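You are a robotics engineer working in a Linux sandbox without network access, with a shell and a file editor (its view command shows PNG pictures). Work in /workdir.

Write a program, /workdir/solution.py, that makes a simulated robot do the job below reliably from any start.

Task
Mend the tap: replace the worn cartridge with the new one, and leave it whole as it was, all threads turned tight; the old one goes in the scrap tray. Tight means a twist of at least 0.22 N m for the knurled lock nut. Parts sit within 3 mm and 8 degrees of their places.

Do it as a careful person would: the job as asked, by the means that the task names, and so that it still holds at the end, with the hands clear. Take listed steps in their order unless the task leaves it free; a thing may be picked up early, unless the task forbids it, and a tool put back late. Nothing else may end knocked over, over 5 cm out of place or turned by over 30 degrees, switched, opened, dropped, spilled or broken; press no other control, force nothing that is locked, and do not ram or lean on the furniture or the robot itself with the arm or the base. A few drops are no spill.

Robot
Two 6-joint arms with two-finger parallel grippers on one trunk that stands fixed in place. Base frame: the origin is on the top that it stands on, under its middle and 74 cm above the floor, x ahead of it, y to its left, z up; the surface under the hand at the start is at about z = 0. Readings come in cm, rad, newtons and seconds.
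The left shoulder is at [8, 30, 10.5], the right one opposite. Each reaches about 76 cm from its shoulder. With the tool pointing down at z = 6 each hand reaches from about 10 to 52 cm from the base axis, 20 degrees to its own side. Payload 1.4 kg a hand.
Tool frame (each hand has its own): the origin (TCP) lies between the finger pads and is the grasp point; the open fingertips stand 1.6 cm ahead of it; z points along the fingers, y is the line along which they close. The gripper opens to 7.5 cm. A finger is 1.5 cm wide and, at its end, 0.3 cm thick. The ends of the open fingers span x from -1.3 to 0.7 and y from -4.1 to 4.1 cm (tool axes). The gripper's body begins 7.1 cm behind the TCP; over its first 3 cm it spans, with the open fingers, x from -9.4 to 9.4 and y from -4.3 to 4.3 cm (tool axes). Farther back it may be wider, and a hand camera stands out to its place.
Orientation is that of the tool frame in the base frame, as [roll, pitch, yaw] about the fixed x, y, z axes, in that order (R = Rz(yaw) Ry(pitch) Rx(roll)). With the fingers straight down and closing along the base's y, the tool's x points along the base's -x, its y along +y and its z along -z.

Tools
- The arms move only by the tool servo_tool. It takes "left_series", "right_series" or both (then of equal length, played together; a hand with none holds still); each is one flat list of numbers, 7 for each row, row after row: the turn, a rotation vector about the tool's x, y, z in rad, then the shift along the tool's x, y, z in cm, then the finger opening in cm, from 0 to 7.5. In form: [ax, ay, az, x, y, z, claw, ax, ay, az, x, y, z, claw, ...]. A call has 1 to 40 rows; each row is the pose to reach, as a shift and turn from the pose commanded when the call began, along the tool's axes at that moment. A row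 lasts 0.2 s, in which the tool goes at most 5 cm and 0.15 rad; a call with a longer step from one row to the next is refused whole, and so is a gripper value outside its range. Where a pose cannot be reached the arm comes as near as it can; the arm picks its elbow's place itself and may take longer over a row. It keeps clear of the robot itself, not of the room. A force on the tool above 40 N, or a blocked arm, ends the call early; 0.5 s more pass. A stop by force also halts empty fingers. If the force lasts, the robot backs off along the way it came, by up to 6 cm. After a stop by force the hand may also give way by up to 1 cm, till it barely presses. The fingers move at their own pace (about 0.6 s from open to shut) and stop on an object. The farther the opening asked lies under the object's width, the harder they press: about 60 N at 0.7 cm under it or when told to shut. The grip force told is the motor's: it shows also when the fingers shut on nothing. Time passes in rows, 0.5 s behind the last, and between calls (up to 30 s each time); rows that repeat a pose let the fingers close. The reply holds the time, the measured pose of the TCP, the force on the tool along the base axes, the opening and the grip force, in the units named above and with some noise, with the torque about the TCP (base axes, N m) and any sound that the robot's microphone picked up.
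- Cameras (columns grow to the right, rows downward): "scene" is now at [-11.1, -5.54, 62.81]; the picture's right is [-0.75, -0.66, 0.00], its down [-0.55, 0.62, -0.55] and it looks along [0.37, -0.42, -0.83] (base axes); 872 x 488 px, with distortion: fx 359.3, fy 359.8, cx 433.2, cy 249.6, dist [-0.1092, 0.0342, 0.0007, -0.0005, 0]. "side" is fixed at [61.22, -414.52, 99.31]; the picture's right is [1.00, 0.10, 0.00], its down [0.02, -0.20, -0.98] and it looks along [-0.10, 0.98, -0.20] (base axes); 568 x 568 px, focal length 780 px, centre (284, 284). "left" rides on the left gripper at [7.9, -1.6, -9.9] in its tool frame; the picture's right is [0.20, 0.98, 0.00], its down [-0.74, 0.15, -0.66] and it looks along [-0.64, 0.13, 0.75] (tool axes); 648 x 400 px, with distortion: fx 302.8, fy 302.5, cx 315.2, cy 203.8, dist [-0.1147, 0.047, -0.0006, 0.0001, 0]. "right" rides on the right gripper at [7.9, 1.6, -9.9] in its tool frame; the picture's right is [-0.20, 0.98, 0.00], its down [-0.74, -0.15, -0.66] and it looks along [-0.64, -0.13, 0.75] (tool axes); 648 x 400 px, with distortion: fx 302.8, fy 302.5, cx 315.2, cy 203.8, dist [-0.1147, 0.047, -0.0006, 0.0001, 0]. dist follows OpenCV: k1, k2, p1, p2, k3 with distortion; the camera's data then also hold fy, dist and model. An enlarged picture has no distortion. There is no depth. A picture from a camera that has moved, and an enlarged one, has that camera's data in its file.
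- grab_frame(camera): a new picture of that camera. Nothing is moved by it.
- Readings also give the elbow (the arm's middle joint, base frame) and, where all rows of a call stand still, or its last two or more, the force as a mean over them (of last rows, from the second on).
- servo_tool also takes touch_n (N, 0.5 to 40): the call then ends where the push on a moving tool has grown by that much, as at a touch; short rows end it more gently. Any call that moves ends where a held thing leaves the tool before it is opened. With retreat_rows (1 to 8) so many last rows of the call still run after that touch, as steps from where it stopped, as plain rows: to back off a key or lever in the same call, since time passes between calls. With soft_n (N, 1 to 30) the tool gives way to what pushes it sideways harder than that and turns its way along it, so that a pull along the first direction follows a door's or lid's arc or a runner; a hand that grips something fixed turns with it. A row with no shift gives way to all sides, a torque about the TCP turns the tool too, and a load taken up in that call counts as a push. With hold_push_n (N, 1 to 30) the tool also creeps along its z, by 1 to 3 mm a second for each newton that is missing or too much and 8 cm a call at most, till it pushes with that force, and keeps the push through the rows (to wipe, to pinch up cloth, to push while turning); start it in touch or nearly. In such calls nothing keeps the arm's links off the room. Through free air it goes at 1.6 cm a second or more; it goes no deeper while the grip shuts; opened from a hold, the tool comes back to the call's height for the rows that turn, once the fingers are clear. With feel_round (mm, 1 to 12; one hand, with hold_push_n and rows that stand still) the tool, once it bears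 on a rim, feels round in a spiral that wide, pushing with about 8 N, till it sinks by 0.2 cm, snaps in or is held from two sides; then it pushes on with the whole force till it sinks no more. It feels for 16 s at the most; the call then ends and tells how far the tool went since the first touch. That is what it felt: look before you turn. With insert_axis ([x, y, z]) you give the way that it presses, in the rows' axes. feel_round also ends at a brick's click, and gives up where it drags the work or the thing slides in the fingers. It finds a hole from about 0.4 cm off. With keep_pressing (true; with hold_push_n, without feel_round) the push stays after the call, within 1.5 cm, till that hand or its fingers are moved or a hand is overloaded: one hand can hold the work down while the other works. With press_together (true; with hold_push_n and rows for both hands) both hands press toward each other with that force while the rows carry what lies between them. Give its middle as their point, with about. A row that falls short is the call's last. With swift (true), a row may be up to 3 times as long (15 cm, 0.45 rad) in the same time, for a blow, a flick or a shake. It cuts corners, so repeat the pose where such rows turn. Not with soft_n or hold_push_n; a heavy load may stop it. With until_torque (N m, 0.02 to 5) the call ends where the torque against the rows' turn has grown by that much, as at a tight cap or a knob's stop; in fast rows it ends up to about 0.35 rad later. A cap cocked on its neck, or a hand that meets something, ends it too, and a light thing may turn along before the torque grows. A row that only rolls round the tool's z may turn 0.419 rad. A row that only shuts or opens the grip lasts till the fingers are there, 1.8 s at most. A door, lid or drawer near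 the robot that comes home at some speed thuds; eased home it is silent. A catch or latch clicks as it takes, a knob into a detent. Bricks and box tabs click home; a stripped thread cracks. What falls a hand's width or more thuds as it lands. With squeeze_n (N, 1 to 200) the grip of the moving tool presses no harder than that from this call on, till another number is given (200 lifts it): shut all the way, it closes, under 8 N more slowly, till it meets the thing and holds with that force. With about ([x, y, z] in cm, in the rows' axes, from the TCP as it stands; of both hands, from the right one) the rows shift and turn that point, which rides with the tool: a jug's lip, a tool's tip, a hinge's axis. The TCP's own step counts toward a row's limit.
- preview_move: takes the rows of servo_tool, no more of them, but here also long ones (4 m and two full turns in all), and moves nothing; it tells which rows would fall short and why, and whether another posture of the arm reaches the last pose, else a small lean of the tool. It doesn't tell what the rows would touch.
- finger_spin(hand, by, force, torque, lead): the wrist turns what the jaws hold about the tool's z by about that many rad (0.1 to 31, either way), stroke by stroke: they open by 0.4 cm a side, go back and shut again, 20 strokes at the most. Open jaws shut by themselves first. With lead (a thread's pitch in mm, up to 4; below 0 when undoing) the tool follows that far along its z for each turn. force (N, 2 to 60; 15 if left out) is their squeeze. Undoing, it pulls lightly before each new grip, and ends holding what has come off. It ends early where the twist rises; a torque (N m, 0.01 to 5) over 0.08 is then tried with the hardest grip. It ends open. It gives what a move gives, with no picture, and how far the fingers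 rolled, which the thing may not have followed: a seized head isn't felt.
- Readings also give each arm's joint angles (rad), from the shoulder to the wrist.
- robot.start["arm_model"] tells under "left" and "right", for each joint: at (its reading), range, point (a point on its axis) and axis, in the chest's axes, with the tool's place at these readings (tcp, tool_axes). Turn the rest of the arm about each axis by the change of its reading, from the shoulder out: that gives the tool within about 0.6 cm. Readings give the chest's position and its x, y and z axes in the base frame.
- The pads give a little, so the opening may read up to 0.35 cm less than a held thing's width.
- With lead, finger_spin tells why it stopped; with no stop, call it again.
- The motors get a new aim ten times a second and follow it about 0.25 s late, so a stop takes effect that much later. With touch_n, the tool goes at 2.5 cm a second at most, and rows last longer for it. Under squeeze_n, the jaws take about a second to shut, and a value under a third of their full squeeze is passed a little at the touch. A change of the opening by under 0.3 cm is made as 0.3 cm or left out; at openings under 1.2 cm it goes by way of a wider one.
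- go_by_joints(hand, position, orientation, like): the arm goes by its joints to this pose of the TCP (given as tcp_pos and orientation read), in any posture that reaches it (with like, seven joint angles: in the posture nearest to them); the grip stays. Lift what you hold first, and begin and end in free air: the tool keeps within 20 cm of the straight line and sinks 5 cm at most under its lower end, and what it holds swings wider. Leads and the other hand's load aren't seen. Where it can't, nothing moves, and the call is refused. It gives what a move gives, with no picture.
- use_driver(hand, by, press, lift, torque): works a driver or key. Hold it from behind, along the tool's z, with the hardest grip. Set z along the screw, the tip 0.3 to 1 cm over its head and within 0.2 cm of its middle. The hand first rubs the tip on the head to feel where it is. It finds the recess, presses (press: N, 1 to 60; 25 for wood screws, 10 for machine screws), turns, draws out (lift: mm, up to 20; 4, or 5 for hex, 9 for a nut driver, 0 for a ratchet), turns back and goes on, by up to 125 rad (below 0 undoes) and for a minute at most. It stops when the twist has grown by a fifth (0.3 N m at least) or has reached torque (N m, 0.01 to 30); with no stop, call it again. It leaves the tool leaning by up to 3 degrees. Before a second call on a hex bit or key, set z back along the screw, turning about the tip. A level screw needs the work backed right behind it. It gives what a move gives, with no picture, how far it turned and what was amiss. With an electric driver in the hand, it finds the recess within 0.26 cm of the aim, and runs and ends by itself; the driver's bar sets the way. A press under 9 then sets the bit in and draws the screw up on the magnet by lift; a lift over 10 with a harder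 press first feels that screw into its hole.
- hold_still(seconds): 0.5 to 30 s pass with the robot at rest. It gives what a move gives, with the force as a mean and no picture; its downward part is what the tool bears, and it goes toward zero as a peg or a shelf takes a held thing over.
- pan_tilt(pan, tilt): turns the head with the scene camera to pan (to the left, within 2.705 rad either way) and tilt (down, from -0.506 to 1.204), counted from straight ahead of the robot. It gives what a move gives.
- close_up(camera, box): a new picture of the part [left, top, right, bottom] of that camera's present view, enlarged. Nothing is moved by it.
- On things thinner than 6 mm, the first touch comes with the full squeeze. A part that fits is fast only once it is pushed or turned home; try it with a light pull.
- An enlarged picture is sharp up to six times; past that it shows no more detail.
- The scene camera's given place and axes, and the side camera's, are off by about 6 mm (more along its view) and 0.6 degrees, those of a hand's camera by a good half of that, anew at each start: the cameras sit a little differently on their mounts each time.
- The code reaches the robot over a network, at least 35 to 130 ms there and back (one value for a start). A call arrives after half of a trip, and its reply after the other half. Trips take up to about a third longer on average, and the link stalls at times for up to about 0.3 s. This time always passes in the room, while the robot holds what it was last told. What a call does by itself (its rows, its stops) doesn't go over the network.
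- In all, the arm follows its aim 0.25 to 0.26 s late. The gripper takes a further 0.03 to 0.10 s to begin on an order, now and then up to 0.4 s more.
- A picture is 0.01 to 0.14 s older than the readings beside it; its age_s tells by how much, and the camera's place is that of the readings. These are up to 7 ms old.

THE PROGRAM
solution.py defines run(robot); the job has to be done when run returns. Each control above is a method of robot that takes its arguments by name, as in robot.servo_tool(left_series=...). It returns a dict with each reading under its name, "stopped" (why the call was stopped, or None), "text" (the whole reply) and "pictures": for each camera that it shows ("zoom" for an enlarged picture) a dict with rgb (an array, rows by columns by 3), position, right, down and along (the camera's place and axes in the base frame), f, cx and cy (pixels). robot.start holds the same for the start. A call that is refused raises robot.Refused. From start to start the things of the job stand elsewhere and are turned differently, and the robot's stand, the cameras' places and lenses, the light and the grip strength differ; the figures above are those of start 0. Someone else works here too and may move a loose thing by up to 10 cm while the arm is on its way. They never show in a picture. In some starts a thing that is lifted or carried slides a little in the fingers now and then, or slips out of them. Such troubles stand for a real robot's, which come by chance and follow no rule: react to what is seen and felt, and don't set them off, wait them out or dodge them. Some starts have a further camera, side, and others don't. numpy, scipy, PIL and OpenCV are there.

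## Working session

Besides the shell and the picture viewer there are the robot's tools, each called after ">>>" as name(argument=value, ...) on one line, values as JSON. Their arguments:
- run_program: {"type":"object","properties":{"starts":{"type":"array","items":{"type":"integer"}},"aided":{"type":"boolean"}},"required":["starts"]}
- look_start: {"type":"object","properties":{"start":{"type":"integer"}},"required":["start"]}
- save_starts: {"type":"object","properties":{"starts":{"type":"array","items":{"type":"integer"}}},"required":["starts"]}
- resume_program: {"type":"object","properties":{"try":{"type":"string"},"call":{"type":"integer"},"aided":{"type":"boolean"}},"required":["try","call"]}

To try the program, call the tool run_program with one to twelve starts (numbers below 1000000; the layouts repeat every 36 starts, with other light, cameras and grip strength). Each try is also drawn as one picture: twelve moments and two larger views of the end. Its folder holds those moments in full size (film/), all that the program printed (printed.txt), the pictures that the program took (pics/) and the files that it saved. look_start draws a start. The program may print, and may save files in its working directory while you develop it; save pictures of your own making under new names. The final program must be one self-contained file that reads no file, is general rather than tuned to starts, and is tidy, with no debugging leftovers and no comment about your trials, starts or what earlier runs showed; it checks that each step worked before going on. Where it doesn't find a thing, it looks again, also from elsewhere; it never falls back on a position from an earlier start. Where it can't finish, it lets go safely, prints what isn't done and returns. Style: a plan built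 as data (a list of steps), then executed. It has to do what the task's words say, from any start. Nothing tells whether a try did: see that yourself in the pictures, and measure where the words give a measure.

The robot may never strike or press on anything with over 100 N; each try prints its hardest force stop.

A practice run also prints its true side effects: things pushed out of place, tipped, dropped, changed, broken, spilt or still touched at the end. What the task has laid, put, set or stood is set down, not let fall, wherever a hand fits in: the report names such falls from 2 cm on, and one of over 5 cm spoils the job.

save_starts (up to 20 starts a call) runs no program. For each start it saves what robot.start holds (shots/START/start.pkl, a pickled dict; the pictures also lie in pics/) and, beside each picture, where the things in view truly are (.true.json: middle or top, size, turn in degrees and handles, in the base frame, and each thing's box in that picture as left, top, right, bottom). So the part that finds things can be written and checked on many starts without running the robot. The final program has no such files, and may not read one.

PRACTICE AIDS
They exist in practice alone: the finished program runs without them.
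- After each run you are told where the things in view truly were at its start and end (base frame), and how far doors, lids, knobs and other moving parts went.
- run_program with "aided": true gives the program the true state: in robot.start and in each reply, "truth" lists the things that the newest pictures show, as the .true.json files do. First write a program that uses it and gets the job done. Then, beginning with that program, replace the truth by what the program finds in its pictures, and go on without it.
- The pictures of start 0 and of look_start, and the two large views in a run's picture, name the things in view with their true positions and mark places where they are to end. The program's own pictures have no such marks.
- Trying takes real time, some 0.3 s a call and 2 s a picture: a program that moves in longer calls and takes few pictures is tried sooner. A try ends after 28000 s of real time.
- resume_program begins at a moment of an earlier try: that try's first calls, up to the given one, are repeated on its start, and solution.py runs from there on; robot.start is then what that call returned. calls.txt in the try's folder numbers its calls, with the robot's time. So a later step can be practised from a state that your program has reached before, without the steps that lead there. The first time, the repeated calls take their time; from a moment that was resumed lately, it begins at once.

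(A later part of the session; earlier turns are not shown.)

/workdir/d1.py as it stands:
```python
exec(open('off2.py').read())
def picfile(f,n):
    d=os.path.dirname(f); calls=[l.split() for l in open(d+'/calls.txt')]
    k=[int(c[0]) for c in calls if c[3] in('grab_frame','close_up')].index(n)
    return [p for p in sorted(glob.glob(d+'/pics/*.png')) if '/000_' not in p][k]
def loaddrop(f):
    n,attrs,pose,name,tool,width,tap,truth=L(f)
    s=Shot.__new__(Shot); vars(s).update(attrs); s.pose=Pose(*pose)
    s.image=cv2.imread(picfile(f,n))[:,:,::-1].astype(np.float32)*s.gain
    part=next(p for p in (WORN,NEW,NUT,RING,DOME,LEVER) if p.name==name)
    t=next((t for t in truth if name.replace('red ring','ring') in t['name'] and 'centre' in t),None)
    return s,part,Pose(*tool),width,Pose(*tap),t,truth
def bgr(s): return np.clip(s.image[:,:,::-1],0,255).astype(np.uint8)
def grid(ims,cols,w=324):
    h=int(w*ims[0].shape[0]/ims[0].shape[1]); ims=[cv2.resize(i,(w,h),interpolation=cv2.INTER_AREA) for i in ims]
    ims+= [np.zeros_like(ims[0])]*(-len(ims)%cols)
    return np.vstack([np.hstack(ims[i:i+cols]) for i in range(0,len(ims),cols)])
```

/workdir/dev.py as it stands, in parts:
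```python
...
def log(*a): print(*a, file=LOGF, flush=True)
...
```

```bash
cd /workdir; sed -n '/== 15/,$p' runs/023_start15/log.txt | cut -c1-175 | sed 's/; the commanded.*//' | head -90
```

```text
== 15 press on the lever 0 call 338 real 1027
   grasp lever at [ 35.49 -10.95   2.07] swivel 1.22 lean [-0. -0.] grip angle 0 cpu 0.4
339 t526 n16 [11.38 -0.78  7.6 ] yaw1.81 tilt [-0.6 -0.1] F [-0.9  0.3  2.2] Tz -0.02 w 6.16 0.1   
   fit#341 lever sup 0.74 tap [11.72 -0.87 -0.21] yaw 98.2 tilt 0.7 | tool [ 0.17 -0.38  7.81] [-0.7  0.5] moved 0.15 cpu 0.1
   grasp lever at [ 35.58 -11.05   1.99] swivel 1.22 lean [-0. -0.] grip angle 0 cpu 0.4
342 t527 n1 [11.47 -0.96  7.48] yaw1.81 tilt [-0.6 -0.1] F [2.5 2.4 1. ] Tz -0.05 w 6.16 0.0   
343 t529 n7 [11.66 -0.89  5.61] yaw1.81 tilt [-0.4 -0. ] F [-0.2  0.1  1.8] Tz -0.07 w 6.16 0.1 {'touch_n': 11}  
344 t532 n8 [11.76 -0.89  3.08] yaw1.81 tilt [-0.4 -0. ] F [-1.5 -0.6  3.3] Tz -0.05 w 6.16 0.1 {'touch_n': 11}  
   fit#346 lever sup 0.79 tap [11.65 -0.82 -0.11] yaw 98.0 tilt 0.5 | tool [-0.08  0.07  3.19] [0.3 0.5] moved 0.13 cpu 0.1
347 t533 n2 [11.64 -0.9   2.52] yaw1.81 tilt [-0.4 -0. ] F [-0.6  0.1  1.6] Tz -0.04 w 6.16 0.1 {'touch_n': 8}  
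348 t533 n1 [11.64 -0.76  2.19] yaw1.82 tilt [-0.4 -0. ] F [-0.8 -0.4  2.4] Tz 0.03 w 6.16 0.1 {'touch_n': 8}  
349 t535 n2 [11.76 -0.76  2.07] yaw1.81 tilt [-0.3  0.1] F [-5.2 -2.8 -0.1] Tz -0.02 w 4.14 44.0 {'squeeze_n': 45}  
350 t536 n4 [11.93 -0.68  3.12] yaw1.81 tilt [-0.3 -0. ] F [ 0.7  0.3 -4.7] Tz -0.01 w 4.14 44.1   
   fit#352 lever sup 0.63 tap [11.92 -0.61  0.89] yaw 97.9 tilt 2.5 | tool [-0.07 -0.01  2.23] [-2.6  0.2] moved 0.13 cpu 0.0
   fit#352 lever sup 0.63 tap [11.93 -0.66  0.91] yaw 97.8 tilt 3.1 | tool [-0.02 -0.01  2.2 ] [-3.2  0.2] moved 0.26 cpu 0.0
   fit#352 lever sup 0.69 tap [11.9  -0.48  0.94] yaw 97.5 tilt 1.1 | tool [-0.19 -0.03  2.17] [1.  0.7] moved 0.06 cpu 0.0
   fit#352 lever sup 0.64 tap [11.93 -0.67  0.91] yaw 97.8 tilt 3.4 | tool [-0.   -0.01  2.2 ] [-3.5  0.2] moved 0.50 cpu 0.0
   fit#352 lever sup 0.57 tap [11.65  0.53  1.12] yaw 98.9 tilt 21.8 | tool [-1.23 -0.03  2.  ] [21.2  0.5] moved 0.84 cpu 0.0
353 t541 n18 [ 0.3   0.17 15.06] yaw0.12 tilt [-0.5  0.2] F [4.3 3.1 0.7] Tz 0.02 w 4.1 41.1   
354 t542 n2 [-0.17 -0.25 14.68] yaw0.12 tilt [-0.9 -0.2] F [5.  2.9 0.8] Tz 0.02 w 4.1 41.8 {'touch_n': 11}  
   see#355 True [-0.27  0.01 -0.14] [ 0.   -0.   -0.04]
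   fit#356 lever sup 0.66 tap [-0.23 -0.3  12.44] yaw 0.2 tilt 0.4 | tool [ 0.03 -0.02  2.2 ] [ 0.8 -0.1] moved 0.22 cpu 0.0
   fit#356 lever sup 0.69 tap [-0.3  -0.32 12.46] yaw -0.7 tilt 1.4 | tool [ 0.09 -0.04  2.18] [-0.2  0.4] moved 0.10 cpu 0.0
   fit#356 lever sup 0.79 tap [-0.1  -0.29 12.47] yaw -0.2 tilt 3.1 | tool [-0.11 -0.03  2.16] [4.  0.2] moved 0.28 cpu 0.0
357 t543 n3 [ 0.2   0.2  14.15] yaw0.11 tilt [-2.9 -0.7] F [-3.7 -3.1 -3.5] Tz -0.04 w 4.1 42.0 {'touch_n': 11}  
358 t544 n1 [ 0.04  0.02 13.96] yaw0.12 tilt [-3.9 -0.5] F [0.2 0.4 0.6] Tz -0.03 w 4.1 42.7 {'touch_n': 11}  
359 t545 n1 [-0.09 -0.08 13.65] yaw0.12 tilt [-4.1 -0.8] F [0.9 2.1 1.3] Tz -0.06 w 4.1 42.4 {'touch_n': 11}  
360 t546 n4 [ 0.06  0.03 14.48] yaw0.12 tilt [-3.8 -0.4] F [-3.2 -2.1 -3. ] Tz -0.05 w 4.1 42.1   
361 t547 n2 [-0.01 -0.07 14.18] yaw0.12 tilt [-4.1 -0.7] F [0.1 0.6 1.4] Tz -0.09 w 4.1 42.2   
362 t548 n1 [ 0.01 -0.02 13.91] yaw0.12 tilt [-4.2 -0.7] F [-0.4  0.6  0.5] Tz 0.0 w 4.1 42.2 {'touch_n': 11}  
363 t549 n1 [-0.02 -0.05 13.62] yaw0.12 tilt [-4.2 -0.8] F [0.3 1.4 1.2] Tz -0.03 w 4.1 42.1 {'touch_n': 11}  
364 t550 n4 [ 0.16  0.15 14.53] yaw0.12 tilt [-3.7 -0.4] F [-4.  -3.5 -4.7] Tz -0.03 w 4.1 42.4   
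365 t551 n2 [-0.01  0.02 14.24] yaw0.12 tilt [-4.2 -0.7] F [-0.1  0.6  0. ] Tz -0.01 w 4.1 42.0   
366 t552 n1 [ 0.05  0.   13.92] yaw0.12 tilt [-4.2 -0.8] F [0.4 1.2 0.4] Tz -0.08 w 4.1 42.6 {'touch_n': 11}  
367 t553 n1 [ 0.09  0.09 13.62] yaw0.12 tilt [-4.1 -0.7] F [0.1 0.3 0.8] Tz -0.05 w 4.1 42.3 {'touch_n': 11}  
368 t555 n17 [ 0.02  0.09 13.22] yaw0.12 tilt [-4.3 -0.7] F [-3.6 -3.4 -2. ] Tz -0.01 w 4.1 42.2 {'touch_n': 9} row 6 : TOUCH
369 t556 n5 [ 0.21  0.18 14.73] yaw0.12 tilt [-3.9 -0.2] F [-3.7 -3.8 -3.8] Tz -0.02 w 4.1 42.5   
370 t557 n2 [ 0.19  0.1  15.07] yaw0.12 tilt [-4.  -0.3] F [-0.1  0.8 -3.2] Tz -0.07 w 4.1 42.0   
371 t558 n2 [-0.02 -0.05 14.69] yaw0.12 tilt [-4.3 -0.6] F [4.4 3.5 2.5] Tz -0.06 w 4.1 42.3 {'touch_n': 11}  
   see#372 True [ 0.1  -0.18  0.24] [-0.   0.1  0. ]
   fit#373 lever sup 0.78 tap [-0.09  0.02 12.54] yaw 0.3 tilt 0.5 | tool [-0.08 -0.03  2.15] [3.7 0.3] moved 0.04 cpu 0.1
374 t559 n2 [-0.01 -0.05 14.23] yaw0.13 tilt [-3.8 -0.3] F [ 1.4  2.2 -0.9] Tz -0.02 w 4.1 42.0 {'touch_n': 11}  
375 t560 n1 [ 0.06 -0.02 13.97] yaw0.12 tilt [-3.9 -0.2] F [1.9 1.6 0.1] Tz -0.01 w 4.1 42.4 {'touch_n': 11}  
376 t561 n1 [ 0.1   0.02 13.64] yaw0.12 tilt [-3.8 -0. ] F [1.8 0.5 1.8] Tz -0.02 w 4.1 42.2 {'touch_n': 11}  
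377 t563 n17 [-0.01  0.09 13.23] yaw0.13 tilt [-3.7  0. ] F [-2.3 -3.7 -1.2] Tz -0.01 w 4.1 42.4 {'touch_n': 9} row 7 : TOUCH
378 t564 n5 [ 0.21  0.16 14.8 ] yaw0.12 tilt [-3.4  0.5] F [-4.1 -3.2 -3.8] Tz -0.02 w 4.1 42.7   
379 t565 n2 [ 0.21  0.15 15.26] yaw0.12 tilt [-3.7  0.1] F [-1.2 -0.5 -1.6] Tz 0.0 w 4.1 42.4   
380 t567 n3 [-0.08 -0.05 14.53] yaw0.12 tilt [-4.2 -0.4] F [4.8 3.  1.2] Tz 0.0 w 4.1 42.3 {'touch_n': 11}  
   see#381 True [ 0.09  0.02 -0.07] [ 0.03 -0.03 -0.01]
   fit#382 lever sup 0.78 tap [-0.11 -0.11 12.37] yaw 0.0 tilt 0.4 | tool [-0.09 -0.03  2.16] [3.8 0.2] moved 0.03 cpu 0.0
383 t568 n2 [ 0.07 -0.06 14.29] yaw0.12 tilt [-4.1 -0.1] F [2.6 2.6 1.2] Tz -0.01 w 4.1 42.3 {'touch_n': 11}  
384 t568 n1 [ 0.01 -0.04 13.88] yaw0.12 tilt [-4.1 -0.2] F [2.5 2.5 1.4] Tz -0.02 w 4.1 41.4 {'touch_n': 11}  
385 t569 n1 [ 0.03  0.1  13.61] yaw0.12 tilt [-4.  -0.1] F [2.3 1.5 0.9] Tz 0.05 w 4.1 42.5 {'touch_n': 11}  
386 t571 n4 [ 0.22  0.25 14.53] yaw0.12 tilt [-3.5  0.4] F [-3.1 -3.7 -3.4] Tz 0.01 w 4.1 42.2   
387 t572 n2 [ 0.08  0.13 14.29] yaw0.12 tilt [-3.9  0. ] F [ 1.3 -0.1  0.5] Tz 0.01 w 4.1 41.9   
388 t573 n2 [ 0.02  0.03 13.76] yaw0.12 tilt [-4.1 -0.1] F [2.9 1.5 1.4] Tz -0.04 w 4.1 42.3 {'touch_n': 11}  
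389 t573 n1 [ 0.04  0.06 13.58] yaw0.12 tilt [-4.  -0.1] F [2.3 1.8 1.4] Tz 0.02 w 4.1 42.2 {'touch_n': 11}  
390 t575 n17 [ 0.02  0.03 13.22] yaw0.12 tilt [-3.8  0.2] F [-1.9 -1.4  1.4] Tz 0.04 w 4.1 42.5 {'touch_n': 9} row 7 : TOUCH
391 t577 n5 [ 0.17  0.21 14.8 ] yaw0.12 tilt [-3.7  0.3] F [-4.1 -3.4 -4.2] Tz 0.01 w 4.1 42.2   
392 t578 n2 [ 0.11  0.16 15.22] yaw0.12 tilt [-3.8  0.2] F [-3.  -3.5 -3.5] Tz 0.01 w 4.1 42.0   
393 t579 n3 [-0.04  0.03 14.87] yaw0.12 tilt [-4.2 -0.2] F [ 1.2 -0.4  1.6] Tz 0.01 w 4.1 41.7 {'touch_n': 11}  
   see#394 True [ 0.07  0.05 -0.11] [ 0.01 -0.03  0.04]
   fit#395 lever sup 0.79 tap [-0.11 -0.02 12.76] yaw -0.1 tilt 0.6 | tool [-0.08 -0.03  2.15] [3.7 0.3] moved 0.03 cpu 0.0
396 t580 n3 [ 0.02  0.05 14.18] yaw0.12 tilt [-4.2 -0.1] F [ 0.8 -1.   1.6] Tz -0.01 w 4.1 42.5 {'touch_n': 11}  
397 t581 n1 [-0.02 -0.05 13.81] yaw0.12 tilt [-4.4 -0.2] F [1.1 0.9 1. ] Tz -0.02 w 4.1 42.4 {'touch_n': 11}  
398 t582 n1 [ 0.13  0.07 13.75] yaw0.12 tilt [-4.2 -0.1] F [-0.2 -0.5  0. ] Tz 0.02 w 4.1 42.0 {'touch_n': 11}  
399 t584 n17 [ 0.02  0.07 13.25] yaw0.12 tilt [-4.2 -0.1] F [-3.8 -4.1 -2.2] Tz -0.01 w 4.1 41.9 {'touch_n': 9} row 6 : TOUCH
400 t585 n5 [ 0.27  0.2  14.79] yaw0.12 tilt [-3.9  0.2] F [-4.1 -3.3 -3.6] Tz -0.02 w 4.1 42.4   
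401 t586 n2 [ 0.25  0.17 15.17] yaw0.12 tilt [-3.7  0.1] F [-1.4 -1.2 -2.9] Tz 0.0 w 4.1 41.6   
402 t587 n2 [-0.02 -0.04 14.74] yaw0.12 tilt [-4.2 -0.3] F [4.  3.  0.4] Tz -0.03 w 4.1 42.1 {'touch_n': 11}  
   see#403 True [-0.09  0.06 -0.06] [ 0.    0.04 -0.05]
   fit#404 lever sup 0.77 tap [-0.08 -0.03 12.52] yaw -0.0 tilt 0.4 | tool [-0.1  -0.03  2.16] [3.9 0.2] moved 0.04 cpu 0.1
405 t588 n2 [-0.04  0.02 14.25] yaw0.12 tilt [-4.1 -0.4] F [4.3 2.7 0.8] Tz 0.0 w 4.1 42.7 {'touch_n': 11}  
406 t589 n1 [ 0.    0.01 13.9 ] yaw0.12 tilt [-4.2 -0.4] F [2.8 2.  0.6] Tz -0.02 w 4.1 41.5 {'touch_n': 11}  
407 t590 n1 [ 0.09  0.06 13.73] yaw0.12 tilt [-4.1 -0.2] F [1.2 0.7 0.6] Tz 0.0 w 4.1 42.3 {'touch_n': 11}  
408 t592 n17 [-0.03  0.06 13.22] yaw0.12 tilt [-3.9 -0.2] F [-1.6 -2.6  0.7] Tz 0.01 w 4.1 42.0 {'touch_n': 9} row 7 : TOUCH
409 t594 n5 [ 0.22  0.17 14.84] yaw0.12 tilt [-3.6  0.2] F [-3.2 -3.1 -3.4] Tz 0.0 w 4.1 41.9   
!! TROUBLE the lever doesn't go on
== 15 press on the lever 1 call 409 real 1182
410 t594 n2 [ 0.18  0.14 15.32] yaw0.12 tilt [-3.6  0.1] F [-4.4 -2.9 -4.4] Tz 0.0 w 4.1 42.2   
411 t596 n3 [ 0.08 -0.06 14.71] yaw0.12 tilt [-4.2 -0.3] F [2.3 2.2 1.7] Tz -0.04 w 4.1 42.4 {'touch_n': 11}  
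   see#412 True [ 0.07 -0.08  0.25] [-0.11  0.05  0.04]
   fit#413 lever sup 0.78 tap [-0.1  -0.03 12.6 ] yaw -0.1 tilt 0.4 | tool [-0.08 -0.03  2.15] [3.7 0.3] moved 0.04 cpu 0.0
414 t597 n2 [ 0.02  0.   14.16] yaw0.12 tilt [-4.  -0.2] F [0.8 1.5 1.2] Tz -0.04 w 4.1 42.4 {'touch_n': 11}  
415 t598 n1 [ 0.06  0.   13.9 ] yaw0.12 tilt [-4.  -0.2] F [0.9 1.4 1.7] Tz -0.03 w 4.1 41.8 {'touch_n': 11}  
416 t598 n1 [ 0.    0.02 13.57] yaw0.12 tilt [-4.1 -0.3] F [1.8 2.3 0.9] Tz -0.03 w 4.1 42.2 {'touch_n': 11}  
417 t600 n17 [-0.04  0.04 13.22] yaw0.12 tilt [-4.  -0.1] F [-2.1 -1.5  1.1] Tz 0.0 w 4.1 42.0 {'touch_n': 9} row 6 : TOUCH
418 t602 n5 [ 0.12  0.18 14.87] yaw0.12 tilt [-3.4  0.2] F [-2.3 -1.3 -3.2] Tz -0.01 w 4.1 42.2   
419 t603 n2 [ 0.22  0.08 15.29] yaw0.12 tilt [-3.3  0.2] F [-2.5 -2.7 -4.2] Tz -0.02 w 4.1 42.2   
420 t604 n3 [-0.04 -0.06 14.7 ] yaw0.12 tilt [-3.9 -0.3] F [ 3.6  3.2 -0.3] Tz 0.02 w 4.1 41.8 {'touch_n': 11}  
```

```bash
cd /workdir; cat > lg.sh <<'E'
# lg.sh RUN_start FROMCALL TOCALL : compact log
awk -v a=$2 -v b=$3 '{ if ($1 ~ /^[0-9]+$/) n=$1; if (n>=a && n<=b) print }' runs/$1/log.txt | sed -e 's/; the commanded.*//' -e "s/{'touch_n': \([0-9]*\)}/t\1/" -e 's/ cpu [0-9.]*//' -e 's/  */ /g' | cut -c1-${4:-170}
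E
sh lg.sh 023_start2 212 236 220; echo; sh lg.sh 023_start19 355 430 260 | grep -v "^[0-9]" | head -60
```

```text
212 t353 n2 [0.01 0.06 7.87] yaw2.92 tilt [ 0.2 -0. ] F [-1.3 -0.3 0.4] Tz -0.07 w 4.87 14.4 {'squeeze_n': 15} 
213 t357 n20 [0.11 0.06 7.7 ] yaw0.27 tilt [ 0.3 -0.1] F [4.2 2.2 0.3] Tz 0.08 w 4.87 14.8 {'until_torque': 0.25} 
214 t360 n11 [ 0.01 -0.04 7.6 ] yaw-1.19 tilt [ 0.5 -0.5] F [ 2.8 0.7 -1.2] Tz 0.06 w 4.87 14.7 {'until_torque': 0.25} 
215 t361 n2 [0.03 0.02 7.63] yaw-1.22 tilt [ 0.3 -0.3] F [ 2.1 -0.1 0.8] Tz 0.04 w 6.86 0.0 
216 t364 n12 [0.1 0.19 7.73] yaw1.53 tilt [0.3 0.2] F [3.2 3.1 0.2] Tz -0.07 w 6.86 0.0 {'swift': True} 
217 t366 n6 [0.01 0.03 7.82] yaw2.89 tilt [0.2 0.1] F [2.1 3.6 1.3] Tz -0.05 w 6.86 0.1 {'swift': True} 
218 t368 n2 [0.03 0.04 7.79] yaw2.92 tilt [ 0.1 -0.1] F [0. 5.3 1.5] Tz -0.1 w 4.83 14.6 {'squeeze_n': 15} 
219 t373 n20 [0.16 0.06 7.57] yaw0.27 tilt [-0.1 -0.2] F [4. 1. 0.4] Tz 0.13 w 4.79 13.7 {'until_torque': 0.25} 
220 t376 n11 [0. 0.01 7.44] yaw-1.19 tilt [ 0. -0.1] F [2. 1.1 0.6] Tz 0.12 w 4.72 9.7 {'until_torque': 0.25} 
221 t377 n2 [ 0.01 -0.02 7.48] yaw-1.21 tilt [-0. -0.] F [4.2 1.8 0.5] Tz 0.06 w 6.93 0.1 
222 t380 n12 [-0.1 0.03 7.66] yaw1.53 tilt [0.1 0.1] F [2.9 3.1 0.5] Tz -0.06 w 6.93 0.0 {'swift': True} 
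223 t382 n6 [-0.01 -0.01 7.64] yaw2.89 tilt [-0. 0.] F [1. 3.4 0.9] Tz -0.03 w 6.93 0.0 {'swift': True} 
224 t384 n2 [-0. 0.03 7.66] yaw2.92 tilt [-0.3 0.1] F [ 2.1 4.7 -0.4] Tz -0.07 w 4.79 11.9 {'squeeze_n': 15} 
225 t389 n20 [0.23 0.01 7.49] yaw0.29 tilt [0.5 0.2] F [4.8 2.2 2.4] Tz 0.34 w 4.76 10.6 {'until_torque': 0.25} 
226 t393 n11 [ 0.9 -2.26 7.51] yaw-1.20 tilt [ 3.5 -6.2] F [ 2.5 -2.6 5.1] Tz -0.05 w 2.97 5.4 {'until_torque': 0.25} row 11 : the held thing left the tool
227 t395 n2 [ 0.97 -2.65 7.53] yaw-1.20 tilt [ 4.1 -7.4] F [ 2. -1.6 0.4] Tz 0.03 w 6.86 0.1 
228 t398 n11 [-0.07 0.37 7.72] yaw0.83 tilt [0. 0.8] F [-2.3 -4.7 -0.9] Tz -0.04 w 6.86 0.0 {'swift': True} 
229 t399 n2 [0.05 0.23 7.73] yaw0.86 tilt [0.4 0.5] F [ 2.5 -4. -0.4] Tz -0.2 w 4.76 49.8 {'squeeze_n': 60} 
230 t400 n4 [0.08 0.21 7.73] yaw0.85 tilt [0.4 0.5] F [ 0.2 -2.2 1.2] Tz 0.11 w 4.76 50.0 
231 t402 n4 [0.21 0.09 7.73] yaw0.84 tilt [0.3 0.5] F [0.2 0.2 1.5] Tz 0.29 w 4.76 49.5 
232 t403 n4 [0.24 0.11 7.72] yaw0.79 tilt [0.5 0.5] F [0.8 1.1 0. ] Tz 0.12 w 4.72 46.5 
233 t404 n4 [0.24 0.1 7.73] yaw0.77 tilt [0.4 0.4] F [-3.5 -4. -0.5] Tz 0.21 w 4.69 45.6 
234 t406 n4 [0.23 0.1 7.74] yaw0.76 tilt [0.3 0.5] F [-0.4 2.7 0.1] Tz 0.44 w 4.69 45.5 
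235 t407 n4 [0.22 0.15 7.72] yaw0.75 tilt [0.4 0.5] F [2.7 0.7 1.3] Tz 0.5 w 4.69 45.2 
236 t408 n4 [0.26 0.13 7.73] yaw0.72 tilt [0.3 0.8] F [-0.3 2.9 1.2] Tz 0.7 w 4.69 45.7 

 fit#358 lever sup 0.05 tap [ 5.89 -18.69 0.17] yaw -2.7 tilt 0.0 | tool [-0.27 -0.26 7.41] [ 0.1 -0.3] moved 0.36
 fit#359 lever sup 0.06 tap [ 4.73 -20.68 0.39] yaw -3.8 tilt 0.0 | tool [ 0.98 -2.2 7.2 ] [ 0.1 -0.4] moved 2.43
 sightings#362 lever around [ 24.54 -27.38 0. ] reach 14 TRUE [18.4, -26.4, 1.9] yaw -87.0 tilt 0
 0.79 [ 23.3 -19.38 5.1 ] tilt 62 | 0.59 [ 21.63 -19.57 7.52] tilt 76 | 0.54 [ 20.44 -18.39 6.44] tilt 115 | 0.50 [ 21.26 -17.4 7.03] tilt 31
 sightings#365 lever around [ 23.3 -19.38 5.1 ] reach 3.5 TRUE [18.4, -26.4, 1.9] yaw -87.0 tilt 0
 0.74 [ 20.46 -16.54 6.21] tilt 95 | 0.73 [ 21.25 -16.46 7.16] tilt 95 | 0.46 [ 23.05 -15.9 4.35] tilt 66 | 0.46 [ 21.44 -17.59 5.42] tilt 10
 bear_out True [ 20.46 -16.54 6.21] [-4.05 -9.22 9.16] yaw -86.1 tilt 95.4 TRUE [18.4, -26.4, 1.9] yaw -87.0 tilt 0
 grasp lever at [ 18.28 -15.48 10.07] swivel 0.79 lean [ 2. 27.] grip angle 68
 fit#368 lever sup 0.56 tap [-4.03 -9.81 8.51] yaw -89.9 tilt 91.7 | tool [3.19 0.56 6.74] [-55. -1.9] moved 0.88
 fit#369 lever sup 0.49 tap [-4.37 -9.85 7.87] yaw -87.9 tilt 92.0 | tool [3.04 0.97 7.31] [-55.1 -0.1] moved 1.47
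 sightings#373 lever around [ 20.46 -16.54 0. ] reach 14 TRUE [18.4, -26.4, 1.9] yaw -87.0 tilt 0
 0.74 [ 21.74 -16.82 7.68] tilt 113 | 0.67 [ 21.48 -18.88 6.59] tilt 75 | 0.60 [ 22.52 -17.24 7.13] tilt 72 | 0.47 [ 23.03 -16.63 5.6 ] tilt 117
 0.59 [ 22.64 -12.86 2.91] tilt 110 | 0.44 [ 22.56 -12.44 2.41] tilt 86 | 0.31 [ 21.58 -13.42 6.06] tilt 1 | 0.26 [ 22.23 -14.16 4.97] tilt 80
 sightings#380 lever around [ 21.74 -16.82 7.68] reach 3.5 TRUE [18.4, -26.4, 1.9] yaw -87.0 tilt 0
 0.56 [ 21.57 -14.37 5.23] tilt 120 | 0.53 [ 21.02 -14.91 6.33] tilt 61 | 0.48 [ 21.4 -14.52 5.57] tilt 56 | 0.47 [ 22.58 -15.87 4.59] tilt 66
 0.52 [ 21.53 -17.44 4.31] tilt 3 | 0.43 [ 22.42 -17.86 2.47] tilt 1 | 0.39 [ 20.77 -17.27 6.09] tilt 4 | 0.36 [ 21.14 -17.39 7.28] tilt 73
 sightings#383 lever around [ 21.74 -16.82 7.68] reach 3.5 TRUE [18.4, -26.4, 1.9] yaw -87.0 tilt 0
 0.72 [ 24.05 -16.76 8.74] tilt 96 | 0.67 [ 21.68 -16.84 8.76] tilt 95 | 0.54 [ 24.03 -17.2 7.92] tilt 95 | 0.53 [ 21.54 -15.61 7.25] tilt 97
 bear_out False TRUE [18.4, -26.4, 1.9] yaw -87.0 tilt 0
 sightings#387 lever around [ 22.64 -12.86 2.91] reach 3.5 TRUE [18.4, -26.4, 1.9] yaw -87.0 tilt 0
 0.81 [ 26.46 -11.9 14.02] tilt 46 | 0.78 [ 26.17 -12.69 14.05] tilt 46 | 0.69 [ 26.18 -12.36 13.81] tilt 87 | 0.63 [ 26.28 -10.97 13.93] tilt 101
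 0.47 [ 21.65 -13.8 5.42] tilt 118 | 0.47 [ 20.98 -15.18 6.63] tilt 107 | 0.45 [ 21.47 -15.31 5.62] tilt 104 | 0.45 [ 21.89 -13.99 5. ] tilt 60
 sightings#391 lever around [ 22.64 -12.86 2.91] reach 3.5 TRUE [18.4, -26.4, 1.9] yaw -87.0 tilt 0
 0.79 [ 22.04 -16.98 7. ] tilt 83 | 0.40 [ 24.72 -16.52 5.94] tilt 93 | 0.00 [ 24.71 -13.91 2.97] tilt 92 | 0.00 [ 25.25 -13.84 3.02] tilt 91
 0.61 [ 22.08 -12.82 5.6 ] tilt 91 | 0.46 [ 23.29 -13.67 6.72] tilt 5 | 0.43 [ 23.31 -14.15 7.03] tilt 0 | 0.38 [ 24.36 -13.2 5.75] tilt 85
 bear_out False TRUE [18.4, -26.4, 1.9] yaw -87.0 tilt 0
 sightings#394 lever around [ 20.46 -16.54 0. ] reach 14 TRUE [18.4, -26.4, 1.9] yaw -87.0 tilt 0
 0.91 [ 17.46 -25.54 1.48] tilt 1 | 0.86 [ 17.31 -25.45 1.74] tilt 1 | 0.66 [ 18.31 -26.46 -0.57] tilt 16 | 0.63 [ 16.23 -25.17 5.66] tilt 72
 sightings#397 lever around [ 17.46 -25.54 1.48] reach 3.5 TRUE [18.4, -26.4, 1.9] yaw -87.0 tilt 0
 0.88 [ 17.3 -25.38 1.7 ] tilt 0 | 0.82 [ 17.3 -25.38 1.69] tilt 0 | 0.69 [ 17.37 -25.28 1.42] tilt 4 | 0.57 [ 17.36 -24.89 0.37] tilt 166
 bear_out True [ 17.41 -25.54 1.41] [ -1.35 -16.48 -0.5 ] yaw 2.1 tilt 0.0 TRUE [18.4, -26.4, 1.9] yaw -87.0 tilt 0
 grasp lever at [ 20.93 -25.43 1.7 ] swivel -0.68 lean [-0. -0.] grip angle 0
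 fit#400 lever sup 0.94 tap [ -1.68 -16.36 -0.26] yaw 2.2 tilt 0.3 | tool [0.37 0.21 7.78] [-0.5 -0.5] moved 0.42
 grasp lever at [ 20.61 -25.31 1.94] swivel -0.69 lean [ 0. -0.] grip angle 0
 fit#405 lever sup 0.90 tap [ -1.69 -16.3 -0.22] yaw 2.4 tilt 0.5 | tool [0.03 0.14 3.25] [-0.8 -0.3] moved 0.07
 fit#411 lever sup 0.90 tap [ -1.47 -16.19 1. ] yaw 2.4 tilt 0.8 | tool [ 0.1 -0.01 2.17] [-0.7 0.1] moved 0.03
 see#414 True [0.07 0.05 0.08] [-0.01 -0.04 -0.02]
 fit#415 lever sup 0.89 tap [ 0.03 -0.12 12.36] yaw 0.6 tilt 0.6 | tool [ 0.1 -0.01 2.17] [-0.6 -0. ] moved 0.01
 see#428 True [-0.25 -0.21 -0.23] [0.05 0.05 0.02]
 fit#429 lever sup 0.76 tap [0.08 0.03 9.16] yaw -0.5 tilt 0.6 | tool [0.38 0.01 6.28] [-1. -0.6] moved 0.16
 TRUTH lever TRUE [19.9, -9.9, 11.3] yaw -91.0 tilt 0
== 16 take the hand away 0 call 429 real 1319
```

```bash
cd /workdir; python3 - <<'E'
exec(open('d1.py').read())
fs=sorted(glob.glob('runs/023_start19/seek_*.jpg')); print(fs)
cv2.imwrite('view/a.jpg',grid([cv2.imread(f) for f in fs][:16],4,400))
fs=['runs/023_start15/fit_%03d.jpg'%n for n in (352,356,373,413)]+sorted(glob.glob('runs/023_start15/fit_*.jpg'))[-2:]
cv2.imwrite('view/b.jpg',grid([cv2.imread(f) for f in fs],2,648))
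E
```

```text
['runs/023_start19/seek_362_0.jpg', 'runs/023_start19/seek_365_0.jpg', 'runs/023_start19/seek_373_0.jpg', 'runs/023_start19/seek_373_1.jpg', 'runs/023_start19/seek_380_0.jpg', 'runs/023_start19/seek_380_1.jpg', 'runs/023_start19/seek_383_0.jpg', 'runs/023_start19/seek_387_0.jpg', 'runs/023_start19/seek_387_1.jpg', 'runs/023_start19/seek_391_0.jpg', 'runs/023_start19/seek_391_1.jpg', 'runs/023_start19/seek_394_0.jpg', 'runs/023_start19/seek_397_0.jpg']
```

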